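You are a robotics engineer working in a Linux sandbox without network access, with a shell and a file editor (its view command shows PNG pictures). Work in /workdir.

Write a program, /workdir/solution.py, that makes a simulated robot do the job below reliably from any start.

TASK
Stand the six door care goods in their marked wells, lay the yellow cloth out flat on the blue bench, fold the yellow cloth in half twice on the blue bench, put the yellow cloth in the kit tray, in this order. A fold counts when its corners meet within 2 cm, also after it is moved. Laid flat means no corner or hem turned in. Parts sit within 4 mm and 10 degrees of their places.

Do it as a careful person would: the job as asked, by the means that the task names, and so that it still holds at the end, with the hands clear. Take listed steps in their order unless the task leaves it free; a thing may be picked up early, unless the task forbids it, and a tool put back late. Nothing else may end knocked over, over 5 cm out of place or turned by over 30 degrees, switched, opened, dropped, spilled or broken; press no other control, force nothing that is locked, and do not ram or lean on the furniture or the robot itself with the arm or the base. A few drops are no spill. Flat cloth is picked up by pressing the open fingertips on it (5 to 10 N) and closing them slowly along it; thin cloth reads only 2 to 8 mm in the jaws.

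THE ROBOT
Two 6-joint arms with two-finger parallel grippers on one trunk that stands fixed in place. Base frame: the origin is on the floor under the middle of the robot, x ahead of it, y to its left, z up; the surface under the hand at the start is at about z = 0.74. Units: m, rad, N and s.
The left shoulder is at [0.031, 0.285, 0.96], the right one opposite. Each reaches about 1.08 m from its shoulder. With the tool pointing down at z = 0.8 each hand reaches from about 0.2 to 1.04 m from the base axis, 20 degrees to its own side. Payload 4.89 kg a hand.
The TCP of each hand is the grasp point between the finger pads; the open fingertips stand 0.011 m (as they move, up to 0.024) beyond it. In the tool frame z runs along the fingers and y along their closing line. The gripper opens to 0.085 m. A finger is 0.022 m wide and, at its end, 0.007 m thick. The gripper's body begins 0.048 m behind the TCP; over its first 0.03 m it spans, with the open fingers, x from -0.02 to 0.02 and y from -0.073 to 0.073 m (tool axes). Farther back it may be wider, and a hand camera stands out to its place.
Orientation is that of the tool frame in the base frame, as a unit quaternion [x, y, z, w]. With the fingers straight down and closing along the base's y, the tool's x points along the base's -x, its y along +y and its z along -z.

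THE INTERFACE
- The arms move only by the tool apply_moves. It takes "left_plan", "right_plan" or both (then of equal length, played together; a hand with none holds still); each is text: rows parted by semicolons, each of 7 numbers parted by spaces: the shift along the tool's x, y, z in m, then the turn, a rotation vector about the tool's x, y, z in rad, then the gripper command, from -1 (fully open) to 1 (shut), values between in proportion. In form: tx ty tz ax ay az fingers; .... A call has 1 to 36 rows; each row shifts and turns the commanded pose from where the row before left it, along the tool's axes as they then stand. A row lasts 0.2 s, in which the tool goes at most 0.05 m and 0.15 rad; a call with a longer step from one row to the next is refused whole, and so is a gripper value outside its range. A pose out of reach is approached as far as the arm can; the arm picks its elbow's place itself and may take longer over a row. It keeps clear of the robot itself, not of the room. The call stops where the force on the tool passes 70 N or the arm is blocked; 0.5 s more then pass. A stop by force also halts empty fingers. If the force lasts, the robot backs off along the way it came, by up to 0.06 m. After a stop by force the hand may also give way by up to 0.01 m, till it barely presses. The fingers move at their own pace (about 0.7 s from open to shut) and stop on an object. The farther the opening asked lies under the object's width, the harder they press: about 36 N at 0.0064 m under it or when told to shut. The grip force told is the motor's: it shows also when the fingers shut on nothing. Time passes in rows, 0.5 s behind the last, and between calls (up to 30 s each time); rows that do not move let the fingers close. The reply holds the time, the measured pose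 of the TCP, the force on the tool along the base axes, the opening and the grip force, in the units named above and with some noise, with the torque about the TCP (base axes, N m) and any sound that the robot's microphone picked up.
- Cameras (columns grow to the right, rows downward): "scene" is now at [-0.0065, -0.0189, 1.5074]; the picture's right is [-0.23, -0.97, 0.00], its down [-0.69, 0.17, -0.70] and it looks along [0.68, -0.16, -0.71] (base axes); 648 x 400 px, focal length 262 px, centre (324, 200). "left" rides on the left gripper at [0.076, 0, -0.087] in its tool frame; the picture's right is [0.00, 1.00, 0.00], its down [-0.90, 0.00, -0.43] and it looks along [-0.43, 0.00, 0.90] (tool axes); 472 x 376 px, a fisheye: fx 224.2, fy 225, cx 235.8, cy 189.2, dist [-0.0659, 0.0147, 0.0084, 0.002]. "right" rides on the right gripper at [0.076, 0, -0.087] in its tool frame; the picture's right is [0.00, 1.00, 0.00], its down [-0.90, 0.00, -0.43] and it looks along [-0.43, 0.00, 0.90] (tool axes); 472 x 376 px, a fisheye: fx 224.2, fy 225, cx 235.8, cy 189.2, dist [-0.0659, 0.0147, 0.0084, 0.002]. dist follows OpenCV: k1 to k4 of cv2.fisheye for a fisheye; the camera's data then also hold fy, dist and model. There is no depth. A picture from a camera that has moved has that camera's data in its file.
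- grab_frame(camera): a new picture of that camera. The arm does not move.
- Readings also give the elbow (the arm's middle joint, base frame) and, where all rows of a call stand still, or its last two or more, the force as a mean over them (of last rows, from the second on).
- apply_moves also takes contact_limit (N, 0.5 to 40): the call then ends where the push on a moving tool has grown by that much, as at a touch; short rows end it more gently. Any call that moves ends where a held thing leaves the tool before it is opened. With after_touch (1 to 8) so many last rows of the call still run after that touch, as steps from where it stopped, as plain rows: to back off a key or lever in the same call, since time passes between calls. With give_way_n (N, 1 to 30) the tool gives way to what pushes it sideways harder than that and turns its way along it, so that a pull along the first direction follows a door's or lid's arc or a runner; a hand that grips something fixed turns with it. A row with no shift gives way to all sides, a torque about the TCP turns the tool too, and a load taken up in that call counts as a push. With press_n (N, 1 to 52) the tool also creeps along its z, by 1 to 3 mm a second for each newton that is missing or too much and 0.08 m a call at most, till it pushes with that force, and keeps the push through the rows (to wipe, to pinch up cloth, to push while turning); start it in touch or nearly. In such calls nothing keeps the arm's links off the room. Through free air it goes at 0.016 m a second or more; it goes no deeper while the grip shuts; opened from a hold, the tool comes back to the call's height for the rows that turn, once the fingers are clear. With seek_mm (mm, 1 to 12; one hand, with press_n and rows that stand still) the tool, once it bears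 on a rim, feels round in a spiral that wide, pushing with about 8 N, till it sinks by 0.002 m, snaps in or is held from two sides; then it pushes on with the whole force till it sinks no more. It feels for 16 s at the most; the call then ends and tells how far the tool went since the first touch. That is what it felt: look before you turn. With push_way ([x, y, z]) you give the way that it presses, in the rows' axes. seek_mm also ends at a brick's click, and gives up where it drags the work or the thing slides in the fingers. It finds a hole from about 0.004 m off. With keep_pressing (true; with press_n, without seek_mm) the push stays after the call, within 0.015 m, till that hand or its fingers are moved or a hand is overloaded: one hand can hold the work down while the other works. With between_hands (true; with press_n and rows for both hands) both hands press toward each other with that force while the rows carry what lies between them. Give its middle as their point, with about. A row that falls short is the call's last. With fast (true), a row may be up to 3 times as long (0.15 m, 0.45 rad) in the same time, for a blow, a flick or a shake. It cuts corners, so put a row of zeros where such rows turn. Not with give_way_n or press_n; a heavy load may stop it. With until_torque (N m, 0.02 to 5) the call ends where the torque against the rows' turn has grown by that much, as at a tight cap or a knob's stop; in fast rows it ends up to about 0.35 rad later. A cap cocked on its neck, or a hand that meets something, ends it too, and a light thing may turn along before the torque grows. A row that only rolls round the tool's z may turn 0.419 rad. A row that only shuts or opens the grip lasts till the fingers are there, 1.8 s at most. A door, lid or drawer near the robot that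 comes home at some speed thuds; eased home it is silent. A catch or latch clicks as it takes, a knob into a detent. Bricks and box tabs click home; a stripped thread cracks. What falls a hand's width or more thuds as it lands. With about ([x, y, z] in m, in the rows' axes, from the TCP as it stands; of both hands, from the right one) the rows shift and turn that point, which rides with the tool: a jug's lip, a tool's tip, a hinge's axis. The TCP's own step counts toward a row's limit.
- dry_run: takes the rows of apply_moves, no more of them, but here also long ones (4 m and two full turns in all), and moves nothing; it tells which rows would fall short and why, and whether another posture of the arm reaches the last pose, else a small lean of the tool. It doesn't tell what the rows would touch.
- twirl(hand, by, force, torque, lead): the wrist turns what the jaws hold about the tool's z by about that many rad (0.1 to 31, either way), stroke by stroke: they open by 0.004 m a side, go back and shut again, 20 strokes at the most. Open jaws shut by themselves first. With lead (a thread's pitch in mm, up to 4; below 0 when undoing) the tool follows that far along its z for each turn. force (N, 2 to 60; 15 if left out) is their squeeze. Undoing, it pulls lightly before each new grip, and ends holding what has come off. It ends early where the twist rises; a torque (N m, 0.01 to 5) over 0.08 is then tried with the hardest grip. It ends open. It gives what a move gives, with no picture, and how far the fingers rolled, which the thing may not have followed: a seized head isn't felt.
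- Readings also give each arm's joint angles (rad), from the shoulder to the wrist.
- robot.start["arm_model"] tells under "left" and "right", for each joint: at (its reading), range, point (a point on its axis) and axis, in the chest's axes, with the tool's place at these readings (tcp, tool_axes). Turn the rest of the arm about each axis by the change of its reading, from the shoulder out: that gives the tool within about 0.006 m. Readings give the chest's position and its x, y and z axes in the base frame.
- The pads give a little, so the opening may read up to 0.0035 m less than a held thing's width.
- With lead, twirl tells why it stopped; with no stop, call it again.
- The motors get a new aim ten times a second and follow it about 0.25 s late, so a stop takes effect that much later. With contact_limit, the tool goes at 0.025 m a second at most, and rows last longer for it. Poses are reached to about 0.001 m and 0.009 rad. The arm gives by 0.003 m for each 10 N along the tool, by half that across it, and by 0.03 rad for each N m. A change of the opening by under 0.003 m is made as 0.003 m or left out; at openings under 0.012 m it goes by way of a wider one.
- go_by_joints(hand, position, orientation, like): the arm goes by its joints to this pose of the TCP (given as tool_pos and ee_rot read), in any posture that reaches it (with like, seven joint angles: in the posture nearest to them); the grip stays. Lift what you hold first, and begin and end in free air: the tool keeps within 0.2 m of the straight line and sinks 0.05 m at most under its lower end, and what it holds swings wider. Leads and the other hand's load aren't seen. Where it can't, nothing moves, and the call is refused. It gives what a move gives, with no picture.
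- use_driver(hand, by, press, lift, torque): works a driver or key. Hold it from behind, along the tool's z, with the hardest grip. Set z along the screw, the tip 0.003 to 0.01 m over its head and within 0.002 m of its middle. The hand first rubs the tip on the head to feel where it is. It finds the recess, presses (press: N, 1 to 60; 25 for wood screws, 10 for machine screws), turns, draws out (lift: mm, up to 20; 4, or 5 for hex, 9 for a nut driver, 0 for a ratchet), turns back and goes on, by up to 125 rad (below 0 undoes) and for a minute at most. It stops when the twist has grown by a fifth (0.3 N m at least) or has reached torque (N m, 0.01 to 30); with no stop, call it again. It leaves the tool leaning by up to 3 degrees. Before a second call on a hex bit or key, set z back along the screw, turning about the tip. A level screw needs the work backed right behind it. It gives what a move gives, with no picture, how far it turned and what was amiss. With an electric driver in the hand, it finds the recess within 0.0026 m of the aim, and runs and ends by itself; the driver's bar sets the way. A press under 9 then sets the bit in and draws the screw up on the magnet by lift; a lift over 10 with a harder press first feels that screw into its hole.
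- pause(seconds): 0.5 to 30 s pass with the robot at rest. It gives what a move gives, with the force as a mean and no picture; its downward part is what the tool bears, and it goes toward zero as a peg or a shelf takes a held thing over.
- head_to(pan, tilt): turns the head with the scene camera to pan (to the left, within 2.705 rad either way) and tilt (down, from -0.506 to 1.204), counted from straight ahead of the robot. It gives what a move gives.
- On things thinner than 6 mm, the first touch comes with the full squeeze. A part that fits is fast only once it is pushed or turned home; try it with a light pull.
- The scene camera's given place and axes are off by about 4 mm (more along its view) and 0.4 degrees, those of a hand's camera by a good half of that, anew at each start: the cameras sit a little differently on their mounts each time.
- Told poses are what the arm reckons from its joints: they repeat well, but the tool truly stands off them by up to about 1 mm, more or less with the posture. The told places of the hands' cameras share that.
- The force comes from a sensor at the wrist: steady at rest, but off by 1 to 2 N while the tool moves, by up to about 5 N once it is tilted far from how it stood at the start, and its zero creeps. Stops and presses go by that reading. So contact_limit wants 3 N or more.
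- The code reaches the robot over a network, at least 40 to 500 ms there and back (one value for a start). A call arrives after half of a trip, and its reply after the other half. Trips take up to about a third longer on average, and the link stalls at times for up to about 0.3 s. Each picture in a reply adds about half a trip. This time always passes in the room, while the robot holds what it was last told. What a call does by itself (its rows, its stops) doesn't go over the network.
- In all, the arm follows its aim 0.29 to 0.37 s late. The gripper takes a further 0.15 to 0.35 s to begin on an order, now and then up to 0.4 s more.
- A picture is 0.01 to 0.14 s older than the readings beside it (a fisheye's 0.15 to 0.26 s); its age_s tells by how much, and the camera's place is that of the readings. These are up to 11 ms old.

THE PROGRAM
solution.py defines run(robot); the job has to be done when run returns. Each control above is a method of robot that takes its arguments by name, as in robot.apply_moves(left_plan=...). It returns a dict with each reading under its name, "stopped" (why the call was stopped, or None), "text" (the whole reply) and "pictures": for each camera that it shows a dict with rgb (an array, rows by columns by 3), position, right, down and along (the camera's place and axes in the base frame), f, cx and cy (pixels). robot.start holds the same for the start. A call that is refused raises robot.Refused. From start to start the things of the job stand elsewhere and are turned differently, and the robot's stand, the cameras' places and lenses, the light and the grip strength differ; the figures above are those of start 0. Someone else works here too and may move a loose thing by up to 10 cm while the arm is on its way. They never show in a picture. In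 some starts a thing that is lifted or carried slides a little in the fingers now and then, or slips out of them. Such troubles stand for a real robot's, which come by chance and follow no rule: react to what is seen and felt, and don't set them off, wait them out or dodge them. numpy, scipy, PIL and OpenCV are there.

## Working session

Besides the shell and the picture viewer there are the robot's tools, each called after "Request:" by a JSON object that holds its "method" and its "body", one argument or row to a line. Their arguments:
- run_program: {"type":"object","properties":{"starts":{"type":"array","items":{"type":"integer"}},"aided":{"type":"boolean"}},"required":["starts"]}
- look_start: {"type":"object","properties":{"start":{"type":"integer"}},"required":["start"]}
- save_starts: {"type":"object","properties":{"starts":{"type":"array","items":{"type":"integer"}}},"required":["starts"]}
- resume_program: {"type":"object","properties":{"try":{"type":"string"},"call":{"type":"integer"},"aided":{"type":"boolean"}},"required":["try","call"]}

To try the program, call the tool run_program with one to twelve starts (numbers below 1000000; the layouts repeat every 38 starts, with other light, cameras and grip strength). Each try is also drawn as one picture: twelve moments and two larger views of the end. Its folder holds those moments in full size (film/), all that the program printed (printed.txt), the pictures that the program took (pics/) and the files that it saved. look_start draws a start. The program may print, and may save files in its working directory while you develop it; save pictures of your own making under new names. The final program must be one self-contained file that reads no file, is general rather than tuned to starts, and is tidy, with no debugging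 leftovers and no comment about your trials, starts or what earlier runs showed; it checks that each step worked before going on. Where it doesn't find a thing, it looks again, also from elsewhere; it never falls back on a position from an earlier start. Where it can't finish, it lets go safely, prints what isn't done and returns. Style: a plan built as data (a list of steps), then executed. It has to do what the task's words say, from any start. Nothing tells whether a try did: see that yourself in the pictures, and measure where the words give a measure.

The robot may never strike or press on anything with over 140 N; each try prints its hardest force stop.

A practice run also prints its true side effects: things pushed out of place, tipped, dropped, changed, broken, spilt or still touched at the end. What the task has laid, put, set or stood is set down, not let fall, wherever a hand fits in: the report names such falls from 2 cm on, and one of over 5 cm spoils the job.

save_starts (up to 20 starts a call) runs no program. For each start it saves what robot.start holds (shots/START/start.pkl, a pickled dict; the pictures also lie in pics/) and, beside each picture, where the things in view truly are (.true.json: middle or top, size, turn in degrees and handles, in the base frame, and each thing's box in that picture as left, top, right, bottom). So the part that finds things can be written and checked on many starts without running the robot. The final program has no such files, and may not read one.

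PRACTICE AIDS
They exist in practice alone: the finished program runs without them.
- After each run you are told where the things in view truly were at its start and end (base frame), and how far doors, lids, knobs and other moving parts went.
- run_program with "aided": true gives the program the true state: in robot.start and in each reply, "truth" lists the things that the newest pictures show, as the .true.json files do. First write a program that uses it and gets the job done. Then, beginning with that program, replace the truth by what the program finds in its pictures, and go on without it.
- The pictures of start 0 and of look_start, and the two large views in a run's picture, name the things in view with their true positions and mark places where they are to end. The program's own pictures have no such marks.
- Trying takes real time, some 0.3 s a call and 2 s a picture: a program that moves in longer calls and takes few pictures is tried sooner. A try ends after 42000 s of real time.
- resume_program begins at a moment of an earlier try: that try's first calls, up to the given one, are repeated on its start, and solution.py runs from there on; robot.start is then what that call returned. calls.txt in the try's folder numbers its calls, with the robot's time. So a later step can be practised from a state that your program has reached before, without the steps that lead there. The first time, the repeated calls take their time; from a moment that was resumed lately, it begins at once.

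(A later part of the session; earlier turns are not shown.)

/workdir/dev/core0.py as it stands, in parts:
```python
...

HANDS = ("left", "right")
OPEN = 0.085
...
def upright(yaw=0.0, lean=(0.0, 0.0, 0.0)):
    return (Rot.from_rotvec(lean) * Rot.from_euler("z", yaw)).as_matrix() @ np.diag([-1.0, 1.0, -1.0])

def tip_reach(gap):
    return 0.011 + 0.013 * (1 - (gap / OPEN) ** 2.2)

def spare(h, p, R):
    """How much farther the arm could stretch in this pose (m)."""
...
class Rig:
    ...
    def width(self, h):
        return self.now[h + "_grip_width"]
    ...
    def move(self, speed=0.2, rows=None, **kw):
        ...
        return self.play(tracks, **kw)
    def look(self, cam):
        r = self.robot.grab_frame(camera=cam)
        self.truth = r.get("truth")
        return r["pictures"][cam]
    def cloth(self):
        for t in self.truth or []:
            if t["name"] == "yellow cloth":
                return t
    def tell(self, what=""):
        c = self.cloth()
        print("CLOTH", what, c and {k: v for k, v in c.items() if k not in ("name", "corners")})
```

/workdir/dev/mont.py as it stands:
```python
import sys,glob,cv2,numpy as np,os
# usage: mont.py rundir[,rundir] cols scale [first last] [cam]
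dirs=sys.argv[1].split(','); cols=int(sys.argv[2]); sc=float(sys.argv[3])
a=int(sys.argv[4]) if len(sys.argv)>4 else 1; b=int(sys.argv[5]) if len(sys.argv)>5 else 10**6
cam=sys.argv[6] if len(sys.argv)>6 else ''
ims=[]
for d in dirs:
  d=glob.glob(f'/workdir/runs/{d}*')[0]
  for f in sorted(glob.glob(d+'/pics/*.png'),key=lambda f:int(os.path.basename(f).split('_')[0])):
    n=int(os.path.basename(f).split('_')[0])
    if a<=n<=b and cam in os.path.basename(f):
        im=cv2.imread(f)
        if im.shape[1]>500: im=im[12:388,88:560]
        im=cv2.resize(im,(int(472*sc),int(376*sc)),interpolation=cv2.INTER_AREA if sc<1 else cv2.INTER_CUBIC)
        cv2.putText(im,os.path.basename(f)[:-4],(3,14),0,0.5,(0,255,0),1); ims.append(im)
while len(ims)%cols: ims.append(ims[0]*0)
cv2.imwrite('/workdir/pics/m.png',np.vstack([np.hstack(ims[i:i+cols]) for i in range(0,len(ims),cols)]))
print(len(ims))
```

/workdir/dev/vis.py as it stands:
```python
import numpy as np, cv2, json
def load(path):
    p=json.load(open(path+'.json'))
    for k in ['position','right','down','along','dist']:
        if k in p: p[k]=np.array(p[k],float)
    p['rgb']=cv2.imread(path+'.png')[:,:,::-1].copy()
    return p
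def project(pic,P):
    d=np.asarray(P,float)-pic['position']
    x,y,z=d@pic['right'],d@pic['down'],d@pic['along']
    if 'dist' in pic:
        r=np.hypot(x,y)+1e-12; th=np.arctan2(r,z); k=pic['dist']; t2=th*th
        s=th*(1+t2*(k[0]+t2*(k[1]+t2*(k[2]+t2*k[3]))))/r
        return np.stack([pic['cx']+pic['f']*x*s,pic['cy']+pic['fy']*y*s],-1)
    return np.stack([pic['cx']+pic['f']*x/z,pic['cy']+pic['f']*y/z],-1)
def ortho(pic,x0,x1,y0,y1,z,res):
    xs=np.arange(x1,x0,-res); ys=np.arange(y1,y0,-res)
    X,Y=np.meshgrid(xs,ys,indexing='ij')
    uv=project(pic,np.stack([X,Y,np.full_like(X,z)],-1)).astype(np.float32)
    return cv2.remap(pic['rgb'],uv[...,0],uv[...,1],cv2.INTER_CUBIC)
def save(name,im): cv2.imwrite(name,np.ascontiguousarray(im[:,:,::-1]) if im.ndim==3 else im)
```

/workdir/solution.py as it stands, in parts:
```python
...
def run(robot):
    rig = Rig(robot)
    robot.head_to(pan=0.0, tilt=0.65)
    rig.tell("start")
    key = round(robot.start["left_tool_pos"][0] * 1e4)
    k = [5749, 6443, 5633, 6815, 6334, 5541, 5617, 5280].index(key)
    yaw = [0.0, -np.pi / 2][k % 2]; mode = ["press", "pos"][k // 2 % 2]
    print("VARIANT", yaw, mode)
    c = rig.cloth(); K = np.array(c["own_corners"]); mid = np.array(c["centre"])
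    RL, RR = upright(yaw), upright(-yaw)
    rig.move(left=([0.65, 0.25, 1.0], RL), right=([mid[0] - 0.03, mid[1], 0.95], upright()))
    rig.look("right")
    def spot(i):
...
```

```bash
cd /workdir; python3 - <<'E'
import sys,glob; sys.path.insert(0,'dev')
from vis import *
rows=[]
for s in [2,8,10,34,36]:
    fs=sorted(glob.glob(f'runs/005_start{s}/pics/*.png'))[3:]
    r=[f[:-4] for f in fs if 'right' in f]; sc=[f[:-4] for f in fs if 'scene' in f]
    a=ortho(load(r[0]),0.56,1.01,-0.29,0.16,0.745,0.001)
    b=ortho(load(r[1]),0.56,1.01,-0.29,0.16,0.745,0.001)
    c=ortho(load(r[-1]),0.56,1.01,-0.29,0.16,0.741,0.001)
    p=load(sc[1]); u,v=project(p,[0.7,-0.06,0.97]).astype(int); d=cv2.resize(p['rgb'][v-75:v+75,u-75:u+75],(a.shape[1],a.shape[0]),interpolation=cv2.INTER_CUBIC)
    rows.append(np.hstack([a,b,d,c]))
save('pics/m.png',cv2.resize(np.vstack(rows),None,fx=0.85,fy=0.85,interpolation=cv2.INTER_AREA))
E
```

```text
(no output)
```

View /workdir/pics/m.png

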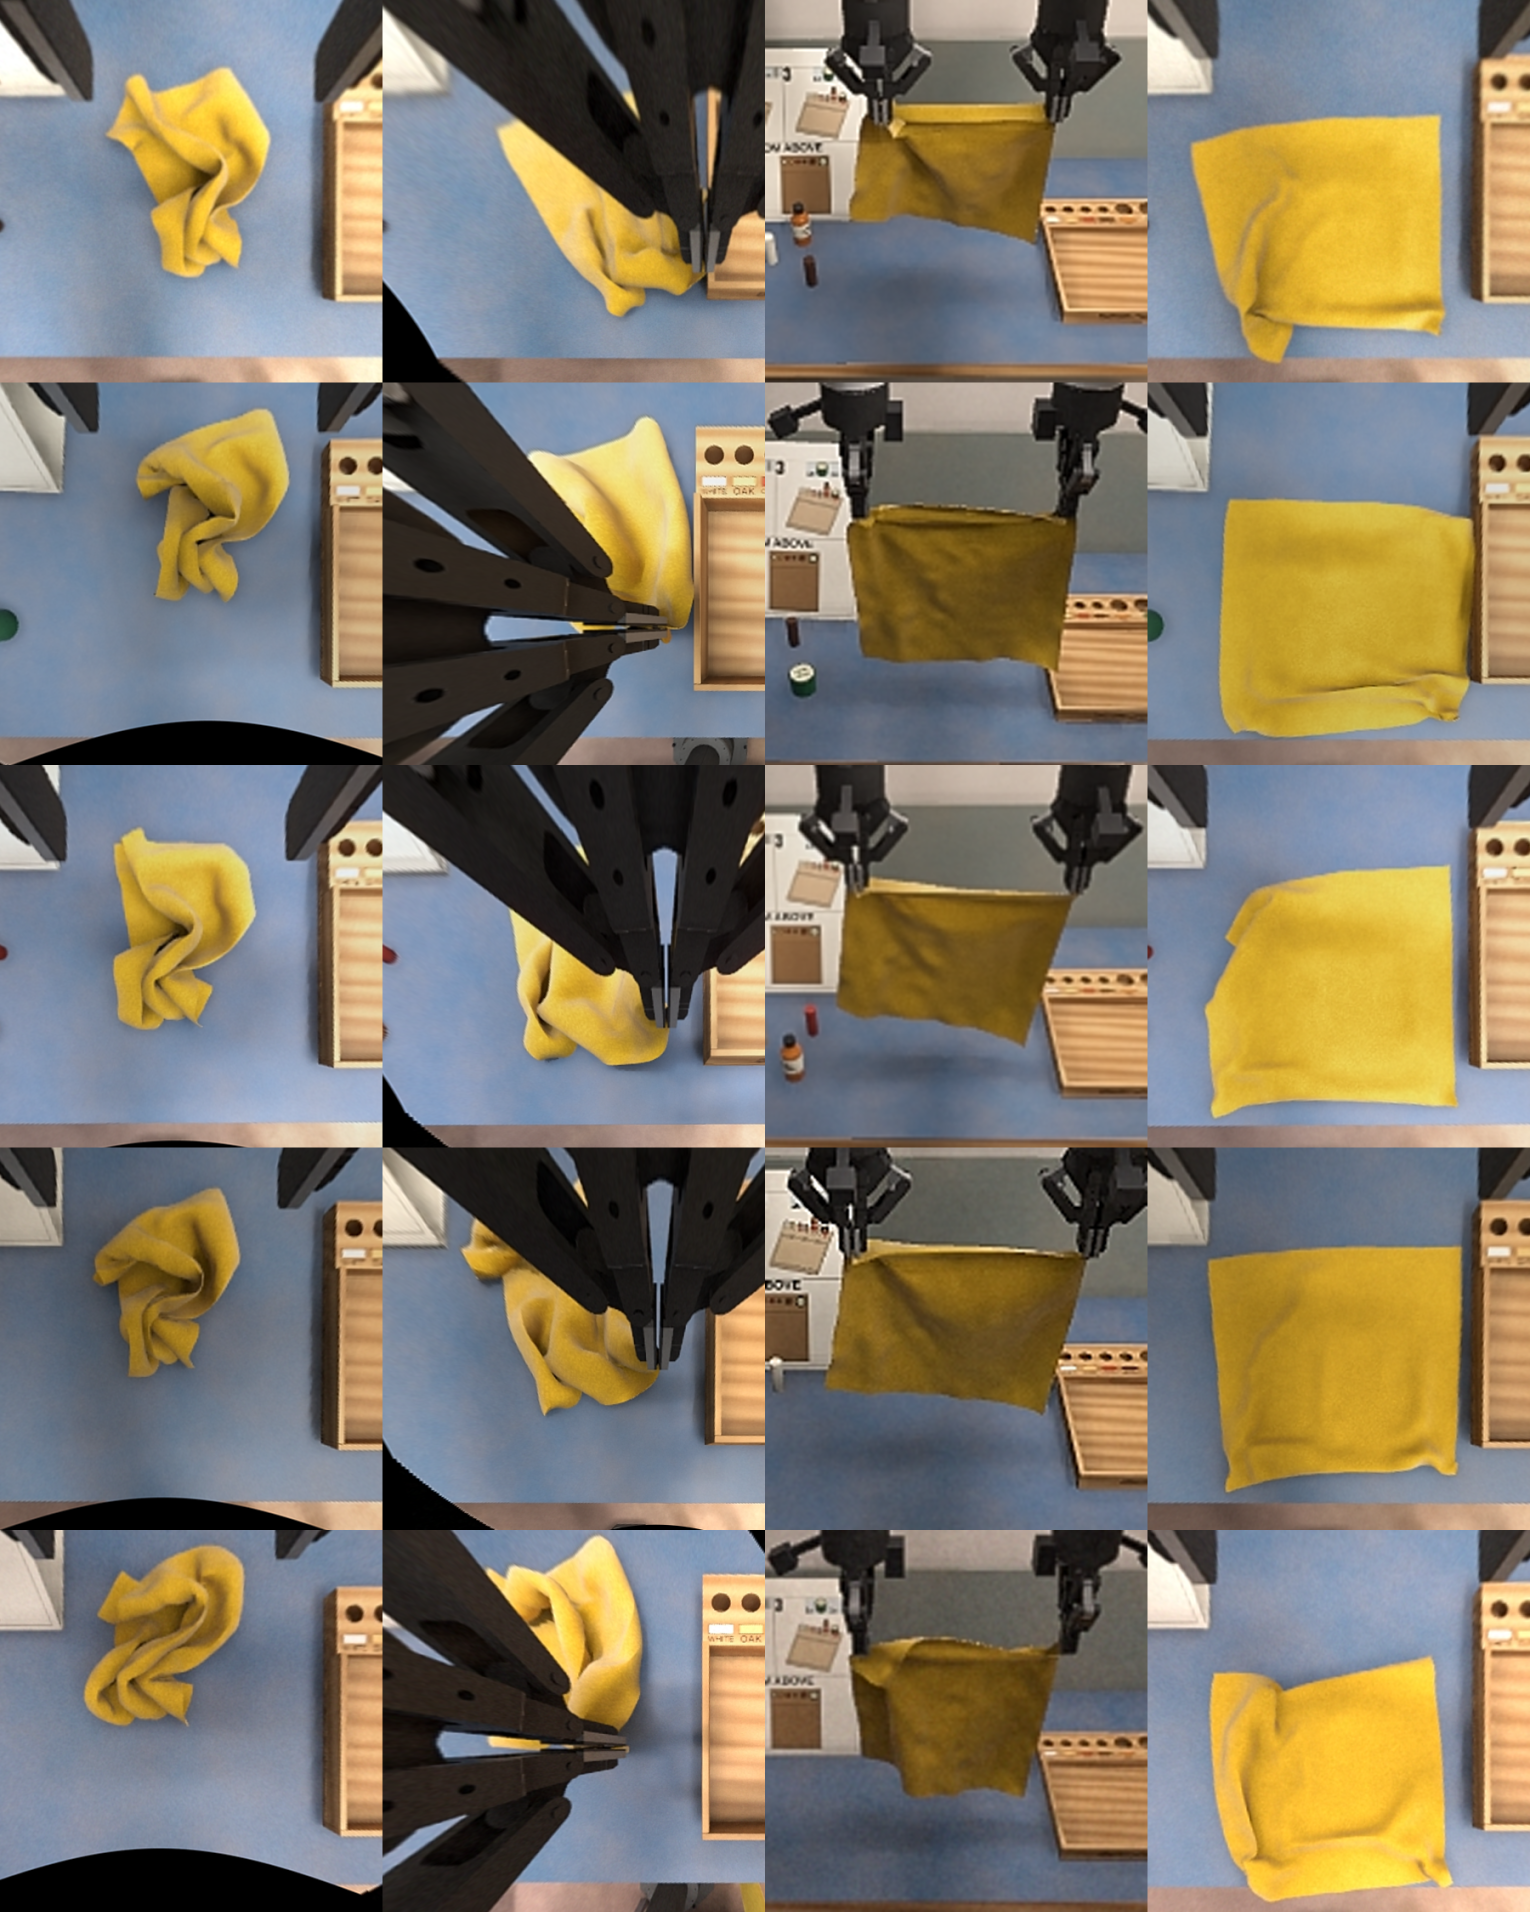

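```bash
cd /workdir
python3 - <<'E'
s=open('dev/core0.py').read()
s=s.replace('HANDS = ("left", "right")','''LOG = open("log.txt", "w", buffering=1) if __name__ != "core0" else None
def print(*a):
    LOG.write(" ".join(str(x) for x in a) + "\\n")

HANDS = ("left", "right")''')
s=s.replace('''    def look(self, cam):
        r = self.robot.grab_frame(camera=cam)
        self.truth = r.get("truth")
''','''    def look(self, cam, tag=""):
        r = self.robot.grab_frame(camera=cam)
        self.truth = r.get("truth")
        self.count = getattr(self, "count", 0) + 1
        pickle.dump(dict(r["pictures"][cam], truth=self.truth, now={k: v for k, v in self.now.items() if k != "pictures"}), open(f"d{self.count:03d}_{tag}_{cam}.pkl", "wb"))
        self.tell(tag)
''')
s=s.replace('''print("CLOTH", what, c and {k: v for k, v in c.items() if k not in ("name", "corners")})''','''print("CLOTH", what, c and (c["own_corners"], c["top_z"], c["lies_open"]))''')
open('dev/core0.py','w').write(s)
import pickle
print([round(pickle.load(open(f'/workdir/shots/{s}/start.pkl','rb'))['left_tool_pos'][0]*1e4) for s in [2,4,5,8,10,13,34,36,12,21,27,31]])
E
cat > dev/exp3.py <<'E'
SIDE = {"left": 1, "right": -1}
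YC = -0.09

def pinch(rig, spots, gap, force=7, z=0.74):
    rig.move(**{h: [([*xy, z + 0.075], R, gap), ([*xy, z + tip_reach(gap) + 0.007],)] for h, (xy, R) in spots.items()})
    rig.move(**{h: (None,) for h in spots}, rows=3, press_n=force)
    rig.move(**{h: (None, None, 0.0) for h in spots}, rows=4, press_n=force)

def survey(rig, tag):
    rig.move(left=([0.60, 0.22, 0.98], upright(), OPEN), right=([0.80, YC, 1.02], upright(), OPEN))
    rig.look("right", tag)
    return np.array(rig.cloth()["own_corners"])

def hang_lay(rig, yaw, first, release):
    def both(x, z, lean, w):
        return {h: ([x, YC + s * w, z], upright(yaw[h], (0, -lean, 0))) for h, s in SIDE.items()}
    w0 = min(0.125, max(0.085, (rig.aim["left"][0][1] - rig.aim["right"][0][1]) / 2 - 0.005))
    top = both(first, 1.09, 0.5, w0)
    rig.move(**{h: [(rig.aim[h][0] + [-0.01, 0, 0.04],), top[h]] for h in HANDS})
    rig.move(**both(first, 1.09, 0.5, 0.155), contact_limit=3)
    rig.look("scene", "taut")
    w = (rig.aim["left"][0][1] - rig.aim["right"][0][1] - 0.006) / 2
    print("half width", w, [rig.width(h) for h in HANDS])
    way = [both(0.96, 1.08, 0.7, w), both(0.93, 1.02, 0.55, w), both(0.85, 0.90, 0.25, w), both(0.76, 0.80, 0.0, w), both(0.65, 0.775, 0.0, w), both(0.62, 0.768, 0.0, w)]
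    rig.move(**{h: [p[h] for p in way] for h in HANDS}, speed=0.2)
    if release == "press":
        rig.move(left=(None,), right=(None,), rows=2, press_n=3)
        rig.move(left=(None, None, 0.03), right=(None, None, 0.03), rows=5, press_n=3)
        rig.move(**{h: (rig.aim[h][0] + 0.06 * Z,) for h in HANDS})
    else:
        rig.move(**{h: [(None, None, 0.03), (None,), (None,), (None,), (rig.aim[h][0] + 0.06 * Z,)] for h in HANDS})

def far_spots(K, v):
    mode, gap, a, b = v
    far = np.argsort(-K[:, 0])[:2]
    far = far[np.argsort(-K[far, 1])]
    spots, yaw = {}, {}
    for h, i in zip(HANDS, far):
        s = SIDE[h]
        yaw[h] = {"x": -s * np.pi / 2, "y": 0.0, "d": -s * np.pi / 4}[mode]
        xy = K[i, :2] - [a, s * b]
        R = upright(yaw[h])
        for lean in np.arange(0, 0.5, 0.05):
            axis = R[:, 1] * (1 if np.cross(R[:, 1], -Z)[:2] @ (xy - [0.06, 0.42 * s]) > 0 else -1)
            R1 = Rot.from_rotvec(axis * lean).as_matrix() @ R
            if spare(h, [*xy, 0.82], R1) > 0.004:
                break
        print("spot", h, xy, "lean", lean)
        spots[h] = (xy, R1)
    return spots, yaw, far

def run(robot):
    rig = Rig(robot)
    robot.head_to(pan=-0.1, tilt=0.65)
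    k = KEYS.index(round(robot.start["left_tool_pos"][0] * 1e4))
    v = [("x", 0.03, 0.008, 0.012), ("x", 0.03, 0.02, 0.012), ("x", 0.045, 0.012, 0.012), ("y", 0.03, 0.012, 0.008), ("d", 0.035, 0.012, 0.012), ("y", 0.025, 0.012, 0.018)][k % 6]
    late = k // 6
    print("VARIANT", k, v, late)
    R = upright(np.pi / 2)
    rig.move(right=[([0.6635, -0.33, 0.85], R, 0.03), ([0.6635, -0.33, 0.777],), (None, None, 0.0), (None,), (None,), (None,)])
    rig.move(right=([0.6635, -0.43, 0.777],), speed=0.06)
    rig.move(right=[(None, None, 0.03), (None,), (None,), (None,), ([0.6635, -0.43, 0.86],)])
    K = survey(rig, "heap")
    mid = np.array(rig.cloth()["centre"])
    def spot(i):
        d = (mid - K[i])[:2]
        return K[i][:2] + 0.018 * d / np.linalg.norm(d)
    rig.move(right=([0.72, -0.2, 0.92], upright(np.pi / 2, (0.35, 0, 0))), left=([0.72, 0.08, 0.92], upright(-np.pi / 2, (-0.35, 0, 0))))
    pinch(rig, {"left": (spot(0), rig.aim["left"][1]), "right": (spot(1), rig.aim["right"][1])}, 0.035)
    rig.move(**{h: (rig.aim[h][0] + [0, 0.03 * s, 0.08],) for h, s in SIDE.items()})
    hang_lay(rig, {"left": -np.pi / 2, "right": np.pi / 2}, 0.80, "plain")
    K = survey(rig, "one")
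    spots, yaw, far = far_spots(K, v)
    rig.move(**{h: ([0.8, xy[1], 0.9], R) for h, (xy, R) in spots.items()})
    pinch(rig, spots, v[1])
    rig.look("right", "pinched")
    hang_lay(rig, yaw, 0.88, ["plain", "press"][late])
    K = survey(rig, "two")
    near = np.argsort(K[:, 0])[:2]; near = near[np.argsort(-K[near, 1])]
    rig.move(**{h: [([*(K[i, :2] + [0.02, -0.02 * SIDE[h]]), 0.82], upright(), 0.0), ([*(K[i, :2] + [0.02, -0.02 * SIDE[h]]), 0.770],)] for h, i in zip(HANDS, near)})
    rig.move(left=(None,), right=(None,), rows=3, press_n=3)
    rig.move(**{h: (rig.aim[h][0] + [-0.01, 0.02 * s, 0],) for h, s in SIDE.items()}, speed=0.04, press_n=3)
    rig.move(**{h: (rig.aim[h][0] + 0.06 * Z,) for h in HANDS})
    K = survey(rig, "smooth")
    spots, yaw, far = far_spots(K, v)
    near = np.argsort(K[:, 0])[:2]; near = near[np.argsort(-K[near, 1])]
    rig.move(**{h: ([0.8, xy[1], 0.9], R) for h, (xy, R) in spots.items()})
    pinch(rig, spots, v[1])
    rig.look("right", "pinched")
    lean = [0.0, 0.7][late]
    ways = {}
    for h, i in zip(HANDS, near):
        a = rig.aim[h][0].copy(); b = np.array([K[i, 0] + v[2], a[1], 0.0]); b[2] = 0.748 + 0.024 * np.cos(lean) + 0.008 * np.sin(lean)
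        b[0] -= 0.024 * np.sin(lean) * 0.5
        ways[h] = [(a + (b - a) * s + Z * 0.11 * np.sin(np.pi * s) ** 0.8, upright(yaw[h], (0, -max(0.25 * np.sin(np.pi * s) ** 0.3, lean * s), 0))) for s in (0.05, 0.15, 0.3, 0.5, 0.7, 0.85, 0.95, 1.0)]
    rig.move(**{h: w[:4] for h, w in ways.items()}, speed=0.12)
    rig.look("scene", "top"); rig.look("right", "top")
    rig.move(**{h: w[4:] for h, w in ways.items()}, speed=0.12)
    rig.look("right", "landed")
    rig.move(**{h: [(None, None, 0.02), (None,), (None,), (None,), (rig.aim[h][0] - 0.06 * rig.aim[h][1][:, 2],)] for h in HANDS}, speed=0.1)
    survey(rig, "folded")
E
python3 - <<'E'
import pickle
k=[round(pickle.load(open(f'/workdir/shots/{s}/start.pkl','rb'))['left_tool_pos'][0]*1e4) for s in [2,4,5,8,10,13,34,36,12,21,27,31]]
open('/workdir/solution.py','w').write(open('/workdir/dev/core0.py').read()+f'KEYS={k}\n'+open('/workdir/dev/exp3.py').read())
E
python3 -c "
import sys; sys.path.insert(0,'dev')
from core0 import *
import builtins
for x,z,l in [(0.8,1.09,.5),(.88,1.09,.5),(.96,1.08,.7),(.93,1.02,.55),(.85,.9,.25),(.8,.9,0)]: builtins.print(x,z,l,spare('left',[x,0.0,z],upright(0,(0,-l,0))),spare('left',[x,0.04,z],upright(0,(0,-l,0))))
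builtins.print(spare('right',[.8,-.09,1.02],upright()), upright(np.pi/2,(0.35,0,0)))
"
```

```text
[5749, 6443, 5633, 6815, 6334, 5541, 5617, 5280, 6080, 5363, 6477, 6975]
0.8 1.09 0.5 0.1009624217659687 0.12083504729007932
0.88 1.09 0.5 0.0380144657124607 0.05644200555883072
0.96 1.08 0.7 0.013426911009563502 0.03141557453664956
0.93 1.02 0.55 0.029488687759370413 0.047758340775905794
0.85 0.9 0.25 0.06676674899891422 0.08581387707037269
0.8 0.9 0 0.054190908377947156 0.07288206409987164
0.05496858001103255 [[-1.66533454e-16 -1.00000000e+00  0.00000000e+00]
 [-9.39372713e-01  1.66533454e-16  3.42897807e-01]
 [-3.42897807e-01  5.55111512e-17 -9.39372713e-01]]
```

Request:
{"method": "run_program", "body": {
  "starts": [2,4,5,8,10,13,34,36,12,21,27,31],
  "aided": true
}}

```text
start 2: the program ran to its end; ended at 105 s after 49 calls; force stops 0; side effects: none; picture: runs/006_start2/film.png
truly, at the start (base frame, m): white wax stick middle [0.797, 0.242, 0.767], turned -97.0 degrees; beige wax stick middle [0.739, 0.277, 0.767], turned 25.0 degrees; red wax stick middle [0.671, 0.471, 0.767], turned -143.0 degrees; brown wax stick middle [0.745, 0.168, 0.767], turned -6.0 degrees; door oil bottle middle [0.844, 0.196, 0.78], turned -95.0 degrees; green wax tin middle [0.771, 0.427, 0.757], turned 77.0 degrees; yellow cloth middle [0.795, -0.069, 0.755], its own corners [[0.709, -0.049, 0.741], [0.695, -0.117, 0.749], [0.876, -0.064, 0.741], [0.849, 0.038, 0.748]], 32% lying open; blue bench top [0.84, -0.08, 0.74], turned -90.0 degrees; kit tray top [0.762, -0.33, 0.746], turned -90.0 degrees; kit tray middle [0.795, -0.33, 0.755], turned -90.0 degrees
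truly, at the end (base frame, m): white wax stick middle [0.797, 0.242, 0.767], turned -97.0 degrees; beige wax stick middle [0.739, 0.277, 0.767], turned 25.0 degrees; red wax stick middle [0.671, 0.471, 0.767], turned -143.0 degrees; brown wax stick middle [0.745, 0.168, 0.767], turned -6.0 degrees; door oil bottle middle [0.844, 0.196, 0.78], turned -95.0 degrees; green wax tin middle [0.771, 0.427, 0.757], turned 77.0 degrees; yellow cloth middle [0.909, 0.033, 0.753], its own corners [[1.022, 0.093, 0.748], [0.841, -0.003, 0.741], [1.006, 0.028, 0.741], [0.83, 0.1, 0.757]], 29% lying open; blue bench top [0.84, -0.08, 0.74], turned -90.0 degrees; kit tray top [0.762, -0.426, 0.746], turned -89.0 degrees; care kit leaflet middle [0.993, 0.303, 0.873], turned -90.0 degrees; kit tray middle [0.795, -0.425, 0.755], turned -89.0 degrees

start 4: the program ran to its end; ended at 129 s after 49 calls; force stops 4, the hardest at 97 N; side effects: none; picture: runs/006_start4/film.png
truly, at the start (base frame, m): white wax stick middle [0.82, 0.347, 0.767], turned -83.0 degrees; beige wax stick middle [0.751, 0.383, 0.767], turned -8.0 degrees; red wax stick middle [0.736, 0.305, 0.767], turned -149.0 degrees; brown wax stick middle [0.804, 0.265, 0.767], turned -114.0 degrees; door oil bottle middle [0.752, 0.456, 0.78], turned 20.0 degrees; green wax tin middle [0.677, 0.27, 0.757], turned 14.0 degrees; yellow cloth middle [0.811, -0.033, 0.755], its own corners [[0.724, 0.029, 0.741], [0.707, -0.053, 0.749], [0.887, -0.078, 0.741], [0.89, 0.059, 0.741]], 36% lying open; blue bench top [0.84, -0.08, 0.74], turned -90.0 degrees; kit tray top [0.762, -0.33, 0.746], turned -90.0 degrees; care kit leaflet middle [0.954, 0.301, 0.873], turned -91.0 degrees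; kit tray middle [0.795, -0.33, 0.755], turned -90.0 degrees
truly, at the end (base frame, m): white wax stick middle [0.82, 0.347, 0.767], turned -83.0 degrees; beige wax stick middle [0.751, 0.383, 0.767], turned -8.0 degrees; red wax stick middle [0.736, 0.305, 0.767], turned -149.0 degrees; brown wax stick middle [0.804, 0.265, 0.767], turned -114.0 degrees; door oil bottle middle [0.752, 0.456, 0.78], turned 20.0 degrees; green wax tin middle [0.677, 0.27, 0.757], turned 14.0 degrees; yellow cloth middle [0.744, -0.203, 0.749], its own corners [[0.893, -0.191, 0.745], [0.727, -0.242, 0.74], [0.674, -0.314, 0.741], [0.857, -0.229, 0.741]], 35% lying open; blue bench top [0.84, -0.08, 0.74], turned -90.0 degrees; kit tray top [0.762, -0.426, 0.746], turned -89.0 degrees; care kit leaflet middle [0.954, 0.301, 0.873], turned -91.0 degrees; kit tray middle [0.794, -0.426, 0.755], turned -89.0 degrees

start 5: the program ran to its end; ended at 125 s after 49 calls; force stops 0; side effects: none; picture: runs/006_start5/film.png
truly, at the start (base frame, m): white wax stick middle [0.793, 0.209, 0.767], turned -104.0 degrees; beige wax stick middle [0.789, 0.348, 0.767], turned -106.0 degrees; red wax stick middle [0.678, 0.265, 0.767], turned 48.0 degrees; brown wax stick middle [0.823, 0.45, 0.767], turned -98.0 degrees; door oil bottle middle [0.838, 0.254, 0.78], turned 2.0 degrees; green wax tin middle [0.717, 0.356, 0.757], turned -126.0 degrees; yellow cloth middle [0.799, -0.073, 0.757], its own corners [[0.697, -0.037, 0.741], [0.706, -0.121, 0.749], [0.876, -0.061, 0.741], [0.825, 0.031, 0.741]], 30% lying open; blue bench top [0.84, -0.08, 0.74], turned -90.0 degrees; kit tray top [0.762, -0.33, 0.746], turned -90.0 degrees; kit tray middle [0.795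, -0.33, 0.755], turned -90.0 degrees
truly, at the end (base frame, m): white wax stick middle [0.793, 0.209, 0.767], turned -104.0 degrees; beige wax stick middle [0.789, 0.348, 0.767], turned -106.0 degrees; red wax stick middle [0.678, 0.265, 0.767], turned 48.0 degrees; brown wax stick middle [0.823, 0.45, 0.767], turned -98.0 degrees; door oil bottle middle [0.838, 0.254, 0.78], turned 2.0 degrees; green wax tin middle [0.717, 0.356, 0.757], turned -126.0 degrees; yellow cloth middle [0.663, -0.091, 0.743], its own corners [[0.645, 0.052, 0.748], [0.649, -0.22, 0.75], [0.609, -0.244, 0.749], [0.623, 0.04, 0.745]], 43% lying open; blue bench top [0.84, -0.08, 0.74], turned -90.0 degrees; kit tray top [0.762, -0.427, 0.746], turned -89.0 degrees; care kit leaflet middle [0.986, 0.307, 0.873], turned -88.0 degrees; kit tray middle [0.795, -0.426, 0.755], turned -89.0 degrees

start 8: the program ran to its end; ended at 123 s after 49 calls; force stops 0; side effects: none; picture: runs/006_start8/film.png
truly, at the start (base frame, m): white wax stick middle [0.834, 0.462, 0.767], turned 29.0 degrees; beige wax stick middle [0.702, 0.337, 0.767], turned -79.0 degrees; red wax stick middle [0.672, 0.289, 0.767], turned 105.0 degrees; brown wax stick middle [0.823, 0.19, 0.767], turned 12.0 degrees; door oil bottle middle [0.8, 0.385, 0.78], turned -54.0 degrees; green wax tin middle [0.725, 0.161, 0.757], turned -67.0 degrees; yellow cloth middle [0.853, -0.085, 0.758], its own corners [[0.762, -0.021, 0.748], [0.752, -0.105, 0.745], [0.945, -0.111, 0.741], [0.87, -0.01, 0.745]], 30% lying open; blue bench top [0.84, -0.08, 0.74], turned -90.0 degrees; kit tray top [0.762, -0.33, 0.746], turned -90.0 degrees; care kit leaflet middle [0.985, 0.295, 0.873], turned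 -92.0 degrees; kit tray middle [0.795, -0.33, 0.755], turned -90.0 degrees
truly, at the end (base frame, m): white wax stick middle [0.834, 0.462, 0.767], turned 29.0 degrees; beige wax stick middle [0.702, 0.337, 0.767], turned -79.0 degrees; red wax stick middle [0.672, 0.289, 0.767], turned 105.0 degrees; brown wax stick middle [0.823, 0.19, 0.767], turned 12.0 degrees; door oil bottle middle [0.8, 0.385, 0.78], turned -54.0 degrees; green wax tin middle [0.725, 0.161, 0.757], turned -67.0 degrees; yellow cloth middle [0.754, -0.241, 0.749], its own corners [[0.9, -0.266, 0.741], [0.79, -0.311, 0.741], [0.718, -0.25, 0.772], [0.849, -0.207, 0.749]], 33% lying open; blue bench top [0.84, -0.08, 0.74], turned -90.0 degrees; kit tray top [0.762, -0.427, 0.746], turned -89.0 degrees; care kit leaflet middle [0.985, 0.295, 0.873], turned -92.0 degrees; kit tray middle [0.795, -0.426, 0.755], turned -89.0 degrees

start 10: the program ran to its end; ended at 108 s after 49 calls; force stops 0; side effects: none; picture: runs/006_start10/film.png
truly, at the start (base frame, m): white wax stick middle [0.806, 0.315, 0.767], turned 145.0 degrees; beige wax stick middle [0.769, 0.24, 0.767], turned -91.0 degrees; red wax stick middle [0.794, 0.16, 0.767], turned -28.0 degrees; brown wax stick middle [0.762, 0.352, 0.767], turned 165.0 degrees; door oil bottle middle [0.703, 0.177, 0.78], turned -31.0 degrees; green wax tin middle [0.731, 0.41, 0.757], turned 13.0 degrees; yellow cloth middle [0.808, -0.048, 0.755], its own corners [[0.723, 0.003, 0.741], [0.705, -0.078, 0.751], [0.885, -0.07, 0.741], [0.923, 0.024, 0.741]], 31% lying open; blue bench top [0.84, -0.08, 0.74], turned -90.0 degrees; kit tray top [0.762, -0.33, 0.746], turned -90.0 degrees; kit tray middle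 [0.795, -0.33, 0.755], turned -90.0 degrees; care kit leaflet middle [0.987, 0.3, 0.873], turned -90.0 degrees
truly, at the end (base frame, m): white wax stick middle [0.806, 0.315, 0.767], turned 145.0 degrees; beige wax stick middle [0.769, 0.24, 0.767], turned -91.0 degrees; red wax stick middle [0.794, 0.16, 0.767], turned -28.0 degrees; brown wax stick middle [0.762, 0.352, 0.767], turned 165.0 degrees; door oil bottle middle [0.703, 0.177, 0.78], turned -31.0 degrees; green wax tin middle [0.731, 0.41, 0.757], turned 13.0 degrees; yellow cloth middle [0.64, -0.071, 0.744], its own corners [[0.64, 0.07, 0.767], [0.637, -0.199, 0.743], [0.626, -0.218, 0.743], [0.6, 0.039, 0.741]], 37% lying open; blue bench top [0.84, -0.08, 0.74], turned -90.0 degrees; kit tray top [0.762, -0.427, 0.746], turned -89.0 degrees; care kit leaflet middle [0.987, 0.3, 0.873], turned -90.0 degrees; kit tray middle [0.795, -0.426, 0.755], turned -89.0 degrees

start 13: the program ran to its end; ended at 98 s after 49 calls; force stops 0; side effects: none; picture: runs/006_start13/film.png
truly, at the start (base frame, m): white wax stick middle [0.761, 0.402, 0.767], turned 139.0 degrees; beige wax stick middle [0.81, 0.428, 0.767], turned 87.0 degrees; red wax stick middle [0.682, 0.432, 0.767], turned 37.0 degrees; brown wax stick middle [0.777, 0.187, 0.767], turned -73.0 degrees; door oil bottle middle [0.68, 0.171, 0.78], turned -125.0 degrees; green wax tin middle [0.81, 0.283, 0.757], turned -81.0 degrees; yellow cloth middle [0.832, -0.074, 0.758], its own corners [[0.752, -0.033, 0.741], [0.743, -0.12, 0.75], [0.918, -0.076, 0.741], [0.824, -0.001, 0.741]], 26% lying open; blue bench top [0.84, -0.08, 0.74], turned -90.0 degrees; kit tray top [0.762, -0.33, 0.746], turned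 -90.0 degrees; kit tray middle [0.795, -0.33, 0.755], turned -90.0 degrees
truly, at the end (base frame, m): white wax stick middle [0.761, 0.402, 0.767], turned 139.0 degrees; beige wax stick middle [0.81, 0.428, 0.767], turned 87.0 degrees; red wax stick middle [0.682, 0.432, 0.767], turned 37.0 degrees; brown wax stick middle [0.777, 0.187, 0.767], turned -73.0 degrees; door oil bottle middle [0.68, 0.171, 0.78], turned -125.0 degrees; green wax tin middle [0.81, 0.283, 0.757], turned -81.0 degrees; yellow cloth middle [0.73, 0.037, 0.747], its own corners [[0.557, 0.078, 0.734], [0.834, 0.045, 0.746], [0.852, 0.018, 0.743], [0.755, 0.087, 0.748]], 30% lying open; blue bench top [0.84, -0.08, 0.74], turned -90.0 degrees; kit tray top [0.763, -0.424, 0.746], turned -88.0 degrees; care kit leaflet middle [0.988, 0.305, 0.873], turned -89.0 degrees; kit tray middle [0.796, -0.423, 0.755], turned -88.0 degrees

start 34: the program ran to its end; ended at 118 s after 51 calls; force stops 0; side effects: none; picture: runs/006_start34/film.png
truly, at the start (base frame, m): white wax stick middle [0.85, 0.197, 0.767], turned -69.0 degrees; beige wax stick middle [0.775, 0.277, 0.767], turned -51.0 degrees; red wax stick middle [0.781, 0.346, 0.767], turned 54.0 degrees; brown wax stick middle [0.834, 0.407, 0.767], turned -148.0 degrees; door oil bottle middle [0.793, 0.48, 0.78], turned -118.0 degrees; green wax tin middle [0.7, 0.231, 0.757], turned 163.0 degrees; yellow cloth middle [0.838, -0.032, 0.758], its own corners [[0.741, 0.013, 0.746], [0.749, -0.064, 0.756], [0.927, -0.053, 0.741], [0.854, 0.054, 0.741]], 27% lying open; blue bench top [0.84, -0.08, 0.74], turned -90.0 degrees; kit tray top [0.762, -0.33, 0.746], turned -90.0 degrees; kit tray middle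 [0.795, -0.33, 0.755], turned -90.0 degrees
truly, at the end (base frame, m): white wax stick middle [0.85, 0.197, 0.767], turned -69.0 degrees; beige wax stick middle [0.775, 0.277, 0.767], turned -51.0 degrees; red wax stick middle [0.781, 0.346, 0.767], turned 54.0 degrees; brown wax stick middle [0.834, 0.407, 0.767], turned -148.0 degrees; door oil bottle middle [0.793, 0.48, 0.78], turned -118.0 degrees; green wax tin middle [0.7, 0.231, 0.757], turned 163.0 degrees; yellow cloth middle [0.725, -0.21, 0.752], its own corners [[0.73, -0.13, 0.742], [0.629, -0.301, 0.759], [0.624, -0.283, 0.742], [0.778, -0.139, 0.751]], 26% lying open; blue bench top [0.84, -0.08, 0.74], turned -90.0 degrees; kit tray top [0.762, -0.426, 0.746], turned -89.0 degrees; care kit leaflet middle [0.987, 0.3, 0.873], turned -90.0 degrees; kit tray middle [0.795, -0.426, 0.755], turned -89.0 degrees

start 36: the program ran to its end; ended at 122 s after 51 calls; force stops 0; side effects: none; picture: runs/006_start36/film.png
truly, at the start (base frame, m): white wax stick middle [0.725, 0.39, 0.767], turned 84.0 degrees; beige wax stick middle [0.661, 0.415, 0.767], turned -130.0 degrees; red wax stick middle [0.844, 0.344, 0.767], turned -139.0 degrees; brown wax stick middle [0.7, 0.229, 0.767], turned -139.0 degrees; door oil bottle middle [0.786, 0.442, 0.78], turned 154.0 degrees; green wax tin middle [0.768, 0.329, 0.757], turned -34.0 degrees; yellow cloth middle [0.875, -0.027, 0.755], its own corners [[0.805, 0.032, 0.741], [0.779, -0.057, 0.75], [0.972, -0.076, 0.741], [0.909, 0.049, 0.742]], 29% lying open; blue bench top [0.84, -0.08, 0.74], turned -90.0 degrees; kit tray top [0.762, -0.33, 0.746], turned -90.0 degrees; kit tray middle [0.795, -0.33, 0.755],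 turned -90.0 degrees
truly, at the end (base frame, m): white wax stick middle [0.725, 0.39, 0.767], turned 84.0 degrees; beige wax stick middle [0.661, 0.415, 0.767], turned -130.0 degrees; red wax stick middle [0.844, 0.344, 0.767], turned -139.0 degrees; brown wax stick middle [0.7, 0.229, 0.767], turned -139.0 degrees; door oil bottle middle [0.786, 0.442, 0.78], turned 154.0 degrees; green wax tin middle [0.768, 0.329, 0.757], turned -34.0 degrees; yellow cloth middle [0.698, -0.103, 0.746], its own corners [[0.848, -0.013, 0.743], [0.686, -0.217, 0.75], [0.647, -0.24, 0.744], [0.655, 0.025, 0.741]], 57% lying open; blue bench top [0.84, -0.08, 0.74], turned -90.0 degrees; kit tray top [0.762, -0.427, 0.746], turned -89.0 degrees; care kit leaflet middle [0.987, 0.3, 0.873], turned -90.0 degrees; kit tray middle [0.795, -0.427, 0.755], turned -89.0 degrees

start 12: the program ran to its end; ended at 112 s after 51 calls; force stops 0; side effects: none; picture: runs/006_start12/film.png
truly, at the start (base frame, m): white wax stick middle [0.758, 0.427, 0.767], turned -10.0 degrees; beige wax stick middle [0.708, 0.171, 0.767], turned 99.0 degrees; red wax stick middle [0.846, 0.144, 0.767], turned -57.0 degrees; brown wax stick middle [0.829, 0.437, 0.767], turned -154.0 degrees; door oil bottle middle [0.848, 0.195, 0.78], turned -13.0 degrees; green wax tin middle [0.711, 0.279, 0.757], turned -48.0 degrees; yellow cloth middle [0.838, -0.074, 0.755], its own corners [[0.781, -0.032, 0.741], [0.746, -0.087, 0.75], [0.926, -0.108, 0.741], [0.862, 0.012, 0.741]], 27% lying open; blue bench top [0.84, -0.08, 0.74], turned -90.0 degrees; kit tray top [0.762, -0.33, 0.746], turned -90.0 degrees; kit tray middle [0.795, -0.33, 0.755], turned -90.0 degrees
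truly, at the end (base frame, m): white wax stick middle [0.758, 0.427, 0.767], turned -10.0 degrees; beige wax stick middle [0.708, 0.171, 0.767], turned 99.0 degrees; red wax stick middle [0.846, 0.144, 0.767], turned -57.0 degrees; brown wax stick middle [0.829, 0.437, 0.767], turned -154.0 degrees; door oil bottle middle [0.848, 0.195, 0.78], turned -13.0 degrees; green wax tin middle [0.711, 0.279, 0.757], turned -48.0 degrees; yellow cloth middle [0.674, -0.033, 0.748], its own corners [[0.647, 0.005, 0.741], [0.587, -0.135, 0.701], [0.837, -0.114, 0.741], [0.66, 0.041, 0.749]], 47% lying open; blue bench top [0.84, -0.08, 0.74], turned -90.0 degrees; kit tray top [0.762, -0.427, 0.746], turned -89.0 degrees; care kit leaflet middle [0.987, 0.3, 0.873], turned -90.0 degrees; kit tray middle [0.795, -0.426, 0.755], turned -89.0 degrees

start 21: the program ran to its end; ended at 102 s after 51 calls; force stops 0; side effects: none; picture: runs/006_start21/film.png
truly, at the start (base frame, m): white wax stick middle [0.797, 0.252, 0.767], turned -62.0 degrees; beige wax stick middle [0.763, 0.301, 0.767], turned 130.0 degrees; red wax stick middle [0.709, 0.142, 0.767], turned 124.0 degrees; brown wax stick middle [0.818, 0.4, 0.767], turned -175.0 degrees; door oil bottle middle [0.663, 0.226, 0.78], turned 128.0 degrees; green wax tin middle [0.833, 0.324, 0.757], turned 124.0 degrees; yellow cloth middle [0.898, -0.076, 0.756], its own corners [[0.82, 0.005, 0.741], [0.789, -0.06, 0.75], [0.973, -0.118, 0.741], [0.972, -0.004, 0.747]], 32% lying open; blue bench top [0.84, -0.08, 0.74], turned -90.0 degrees; kit tray top [0.762, -0.33, 0.746], turned -90.0 degrees; kit tray middle [0.795, -0.33, 0.755], turned -90.0 degrees
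truly, at the end (base frame, m): white wax stick middle [0.797, 0.252, 0.767], turned -62.0 degrees; beige wax stick middle [0.763, 0.301, 0.767], turned 130.0 degrees; red wax stick middle [0.709, 0.142, 0.767], turned 124.0 degrees; brown wax stick middle [0.818, 0.4, 0.767], turned -175.0 degrees; door oil bottle middle [0.663, 0.226, 0.78], turned 128.0 degrees; green wax tin middle [0.833, 0.324, 0.757], turned 124.0 degrees; yellow cloth middle [0.733, 0.034, 0.749], its own corners [[0.8, 0.065, 0.741], [0.855, 0.095, 0.741], [0.732, -0.097, 0.741], [0.654, 0.085, 0.751]], 37% lying open; blue bench top [0.84, -0.08, 0.74], turned -90.0 degrees; kit tray top [0.762, -0.427, 0.746], turned -89.0 degrees; care kit leaflet middle [0.991, 0.288, 0.873], turned -91.0 degrees; kit tray middle [0.795, -0.426, 0.755], turned -89.0 degrees

start 27: the program ran to its end; ended at 110 s after 51 calls; force stops 0; side effects: none; picture: runs/006_start27/film.png
truly, at the start (base frame, m): white wax stick middle [0.811, 0.25, 0.767], turned -149.0 degrees; beige wax stick middle [0.669, 0.294, 0.767], turned -56.0 degrees; red wax stick middle [0.661, 0.146, 0.767], turned -128.0 degrees; brown wax stick middle [0.736, 0.448, 0.767], turned -40.0 degrees; door oil bottle middle [0.822, 0.178, 0.78], turned 3.0 degrees; green wax tin middle [0.727, 0.149, 0.757], turned -30.0 degrees; yellow cloth middle [0.847, -0.071, 0.757], its own corners [[0.784, 0.017, 0.741], [0.748, -0.043, 0.748], [0.925, -0.131, 0.742], [0.91, -0.011, 0.741]], 30% lying open; blue bench top [0.84, -0.08, 0.74], turned -90.0 degrees; kit tray top [0.762, -0.33, 0.746], turned -90.0 degrees; care kit leaflet middle [0.985, 0.299, 0.873], turned -91.0 degrees; kit tray middle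 [0.795, -0.33, 0.755], turned -90.0 degrees
truly, at the end (base frame, m): white wax stick middle [0.811, 0.25, 0.767], turned -149.0 degrees; beige wax stick middle [0.669, 0.294, 0.767], turned -56.0 degrees; red wax stick middle [0.661, 0.146, 0.767], turned -128.0 degrees; brown wax stick middle [0.736, 0.448, 0.767], turned -40.0 degrees; door oil bottle middle [0.822, 0.178, 0.78], turned 3.0 degrees; green wax tin middle [0.727, 0.149, 0.757], turned -30.0 degrees; yellow cloth middle [0.762, 0.022, 0.748], its own corners [[0.765, 0.108, 0.741], [0.824, -0.043, 0.741], [0.851, -0.011, 0.757], [0.618, 0.056, 0.744]], 53% lying open; blue bench top [0.84, -0.08, 0.74], turned -90.0 degrees; kit tray top [0.762, -0.426, 0.746], turned -89.0 degrees; care kit leaflet middle [0.985, 0.299, 0.873], turned -91.0 degrees; kit tray middle [0.795, -0.426, 0.755], turned -89.0 degrees

start 31: the program ran to its end; ended at 101 s after 51 calls; force stops 0; side effects: none; picture: runs/006_start31/film.png
truly, at the start (base frame, m): white wax stick middle [0.758, 0.448, 0.767], turned 41.0 degrees; beige wax stick middle [0.775, 0.409, 0.767], turned -103.0 degrees; red wax stick middle [0.719, 0.202, 0.767], turned -3.0 degrees; brown wax stick middle [0.855, 0.272, 0.767], turned -145.0 degrees; door oil bottle middle [0.721, 0.34, 0.78], turned 164.0 degrees; green wax tin middle [0.755, 0.135, 0.757], turned 110.0 degrees; yellow cloth middle [0.811, -0.044, 0.757], its own corners [[0.753, 0.03, 0.741], [0.703, -0.043, 0.749], [0.891, -0.089, 0.741], [0.907, 0.017, 0.741]], 30% lying open; blue bench top [0.84, -0.08, 0.74], turned -90.0 degrees; kit tray top [0.762, -0.33, 0.746], turned -90.0 degrees; care kit leaflet middle [0.987, 0.3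, 0.873], turned -90.0 degrees; kit tray middle [0.795, -0.33, 0.755], turned -90.0 degrees
truly, at the end (base frame, m): white wax stick middle [0.758, 0.448, 0.767], turned 41.0 degrees; beige wax stick middle [0.775, 0.409, 0.767], turned -103.0 degrees; red wax stick middle [0.719, 0.202, 0.767], turned -3.0 degrees; brown wax stick middle [0.855, 0.272, 0.767], turned -145.0 degrees; door oil bottle middle [0.721, 0.34, 0.78], turned 164.0 degrees; green wax tin middle [0.755, 0.135, 0.757], turned 110.0 degrees; yellow cloth middle [0.75, 0.017, 0.747], its own corners [[0.835, 0.111, 0.741], [0.755, -0.06, 0.741], [0.859, 0.042, 0.746], [0.601, 0.099, 0.741]], 41% lying open; blue bench top [0.84, -0.08, 0.74], turned -90.0 degrees; kit tray top [0.762, -0.427, 0.746], turned -89.0 degrees; care kit leaflet middle [0.987, 0.3, 0.873], turned -90.0 degrees; kit tray middle [0.795, -0.426, 0.755], turned -89.0 degrees
```

```bash
cd /workdir; cat > dev/strip.py <<'E'
import sys,glob,pickle; sys.path.insert(0,'/workdir/dev')
from vis import *
# strip.py run starts tags scale
run=sys.argv[1]; starts=sys.argv[2].split(','); tags=sys.argv[3].split(','); res=float(sys.argv[4]); per=int(sys.argv[5]) if len(sys.argv)>5 else 1
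rows=[]
for s in starts:
    row=[]
    for tag in tags:
        fs=sorted(glob.glob(f'/workdir/runs/{run}_start{s}/d*_{tag}_*.pkl'))
        n=len(np.arange(0.98,0.56,-res)); im=np.zeros((n,len(np.arange(0.13,-0.29,-res)),3),np.uint8)
        if fs:
            p=pickle.load(open(fs[-1],'rb')); im=ortho(p,0.56,0.98,-0.29,0.13,0.742,res)
            for t in p['truth'] or []:
                if t['name']=='yellow cloth':
                    for i,c in enumerate(t['own_corners']): cv2.circle(im,(int((0.13-c[1])/res),int((0.98-c[0])/res)),2,[(255,0,0),(0,160,0),(0,0,255),(0,0,0)][i],-1)
                    cv2.putText(im,f"{s} {tag} {t['lies_open']}",(2,12),0,0.45,(255,255,255),1)
        row.append(im)
    rows.append(np.hstack(row))
while len(rows)%per: rows.append(rows[0]*0)
save('/workdir/pics/m.png',np.vstack([np.hstack(rows[i:i+per]) for i in range(0,len(rows),per)]))
E
python3 dev/strip.py 006 2,4,5,8,10,13,34,36,12,21,27,31 one,two,smooth,folded 0.0017 2
```

```text
(no output)
```

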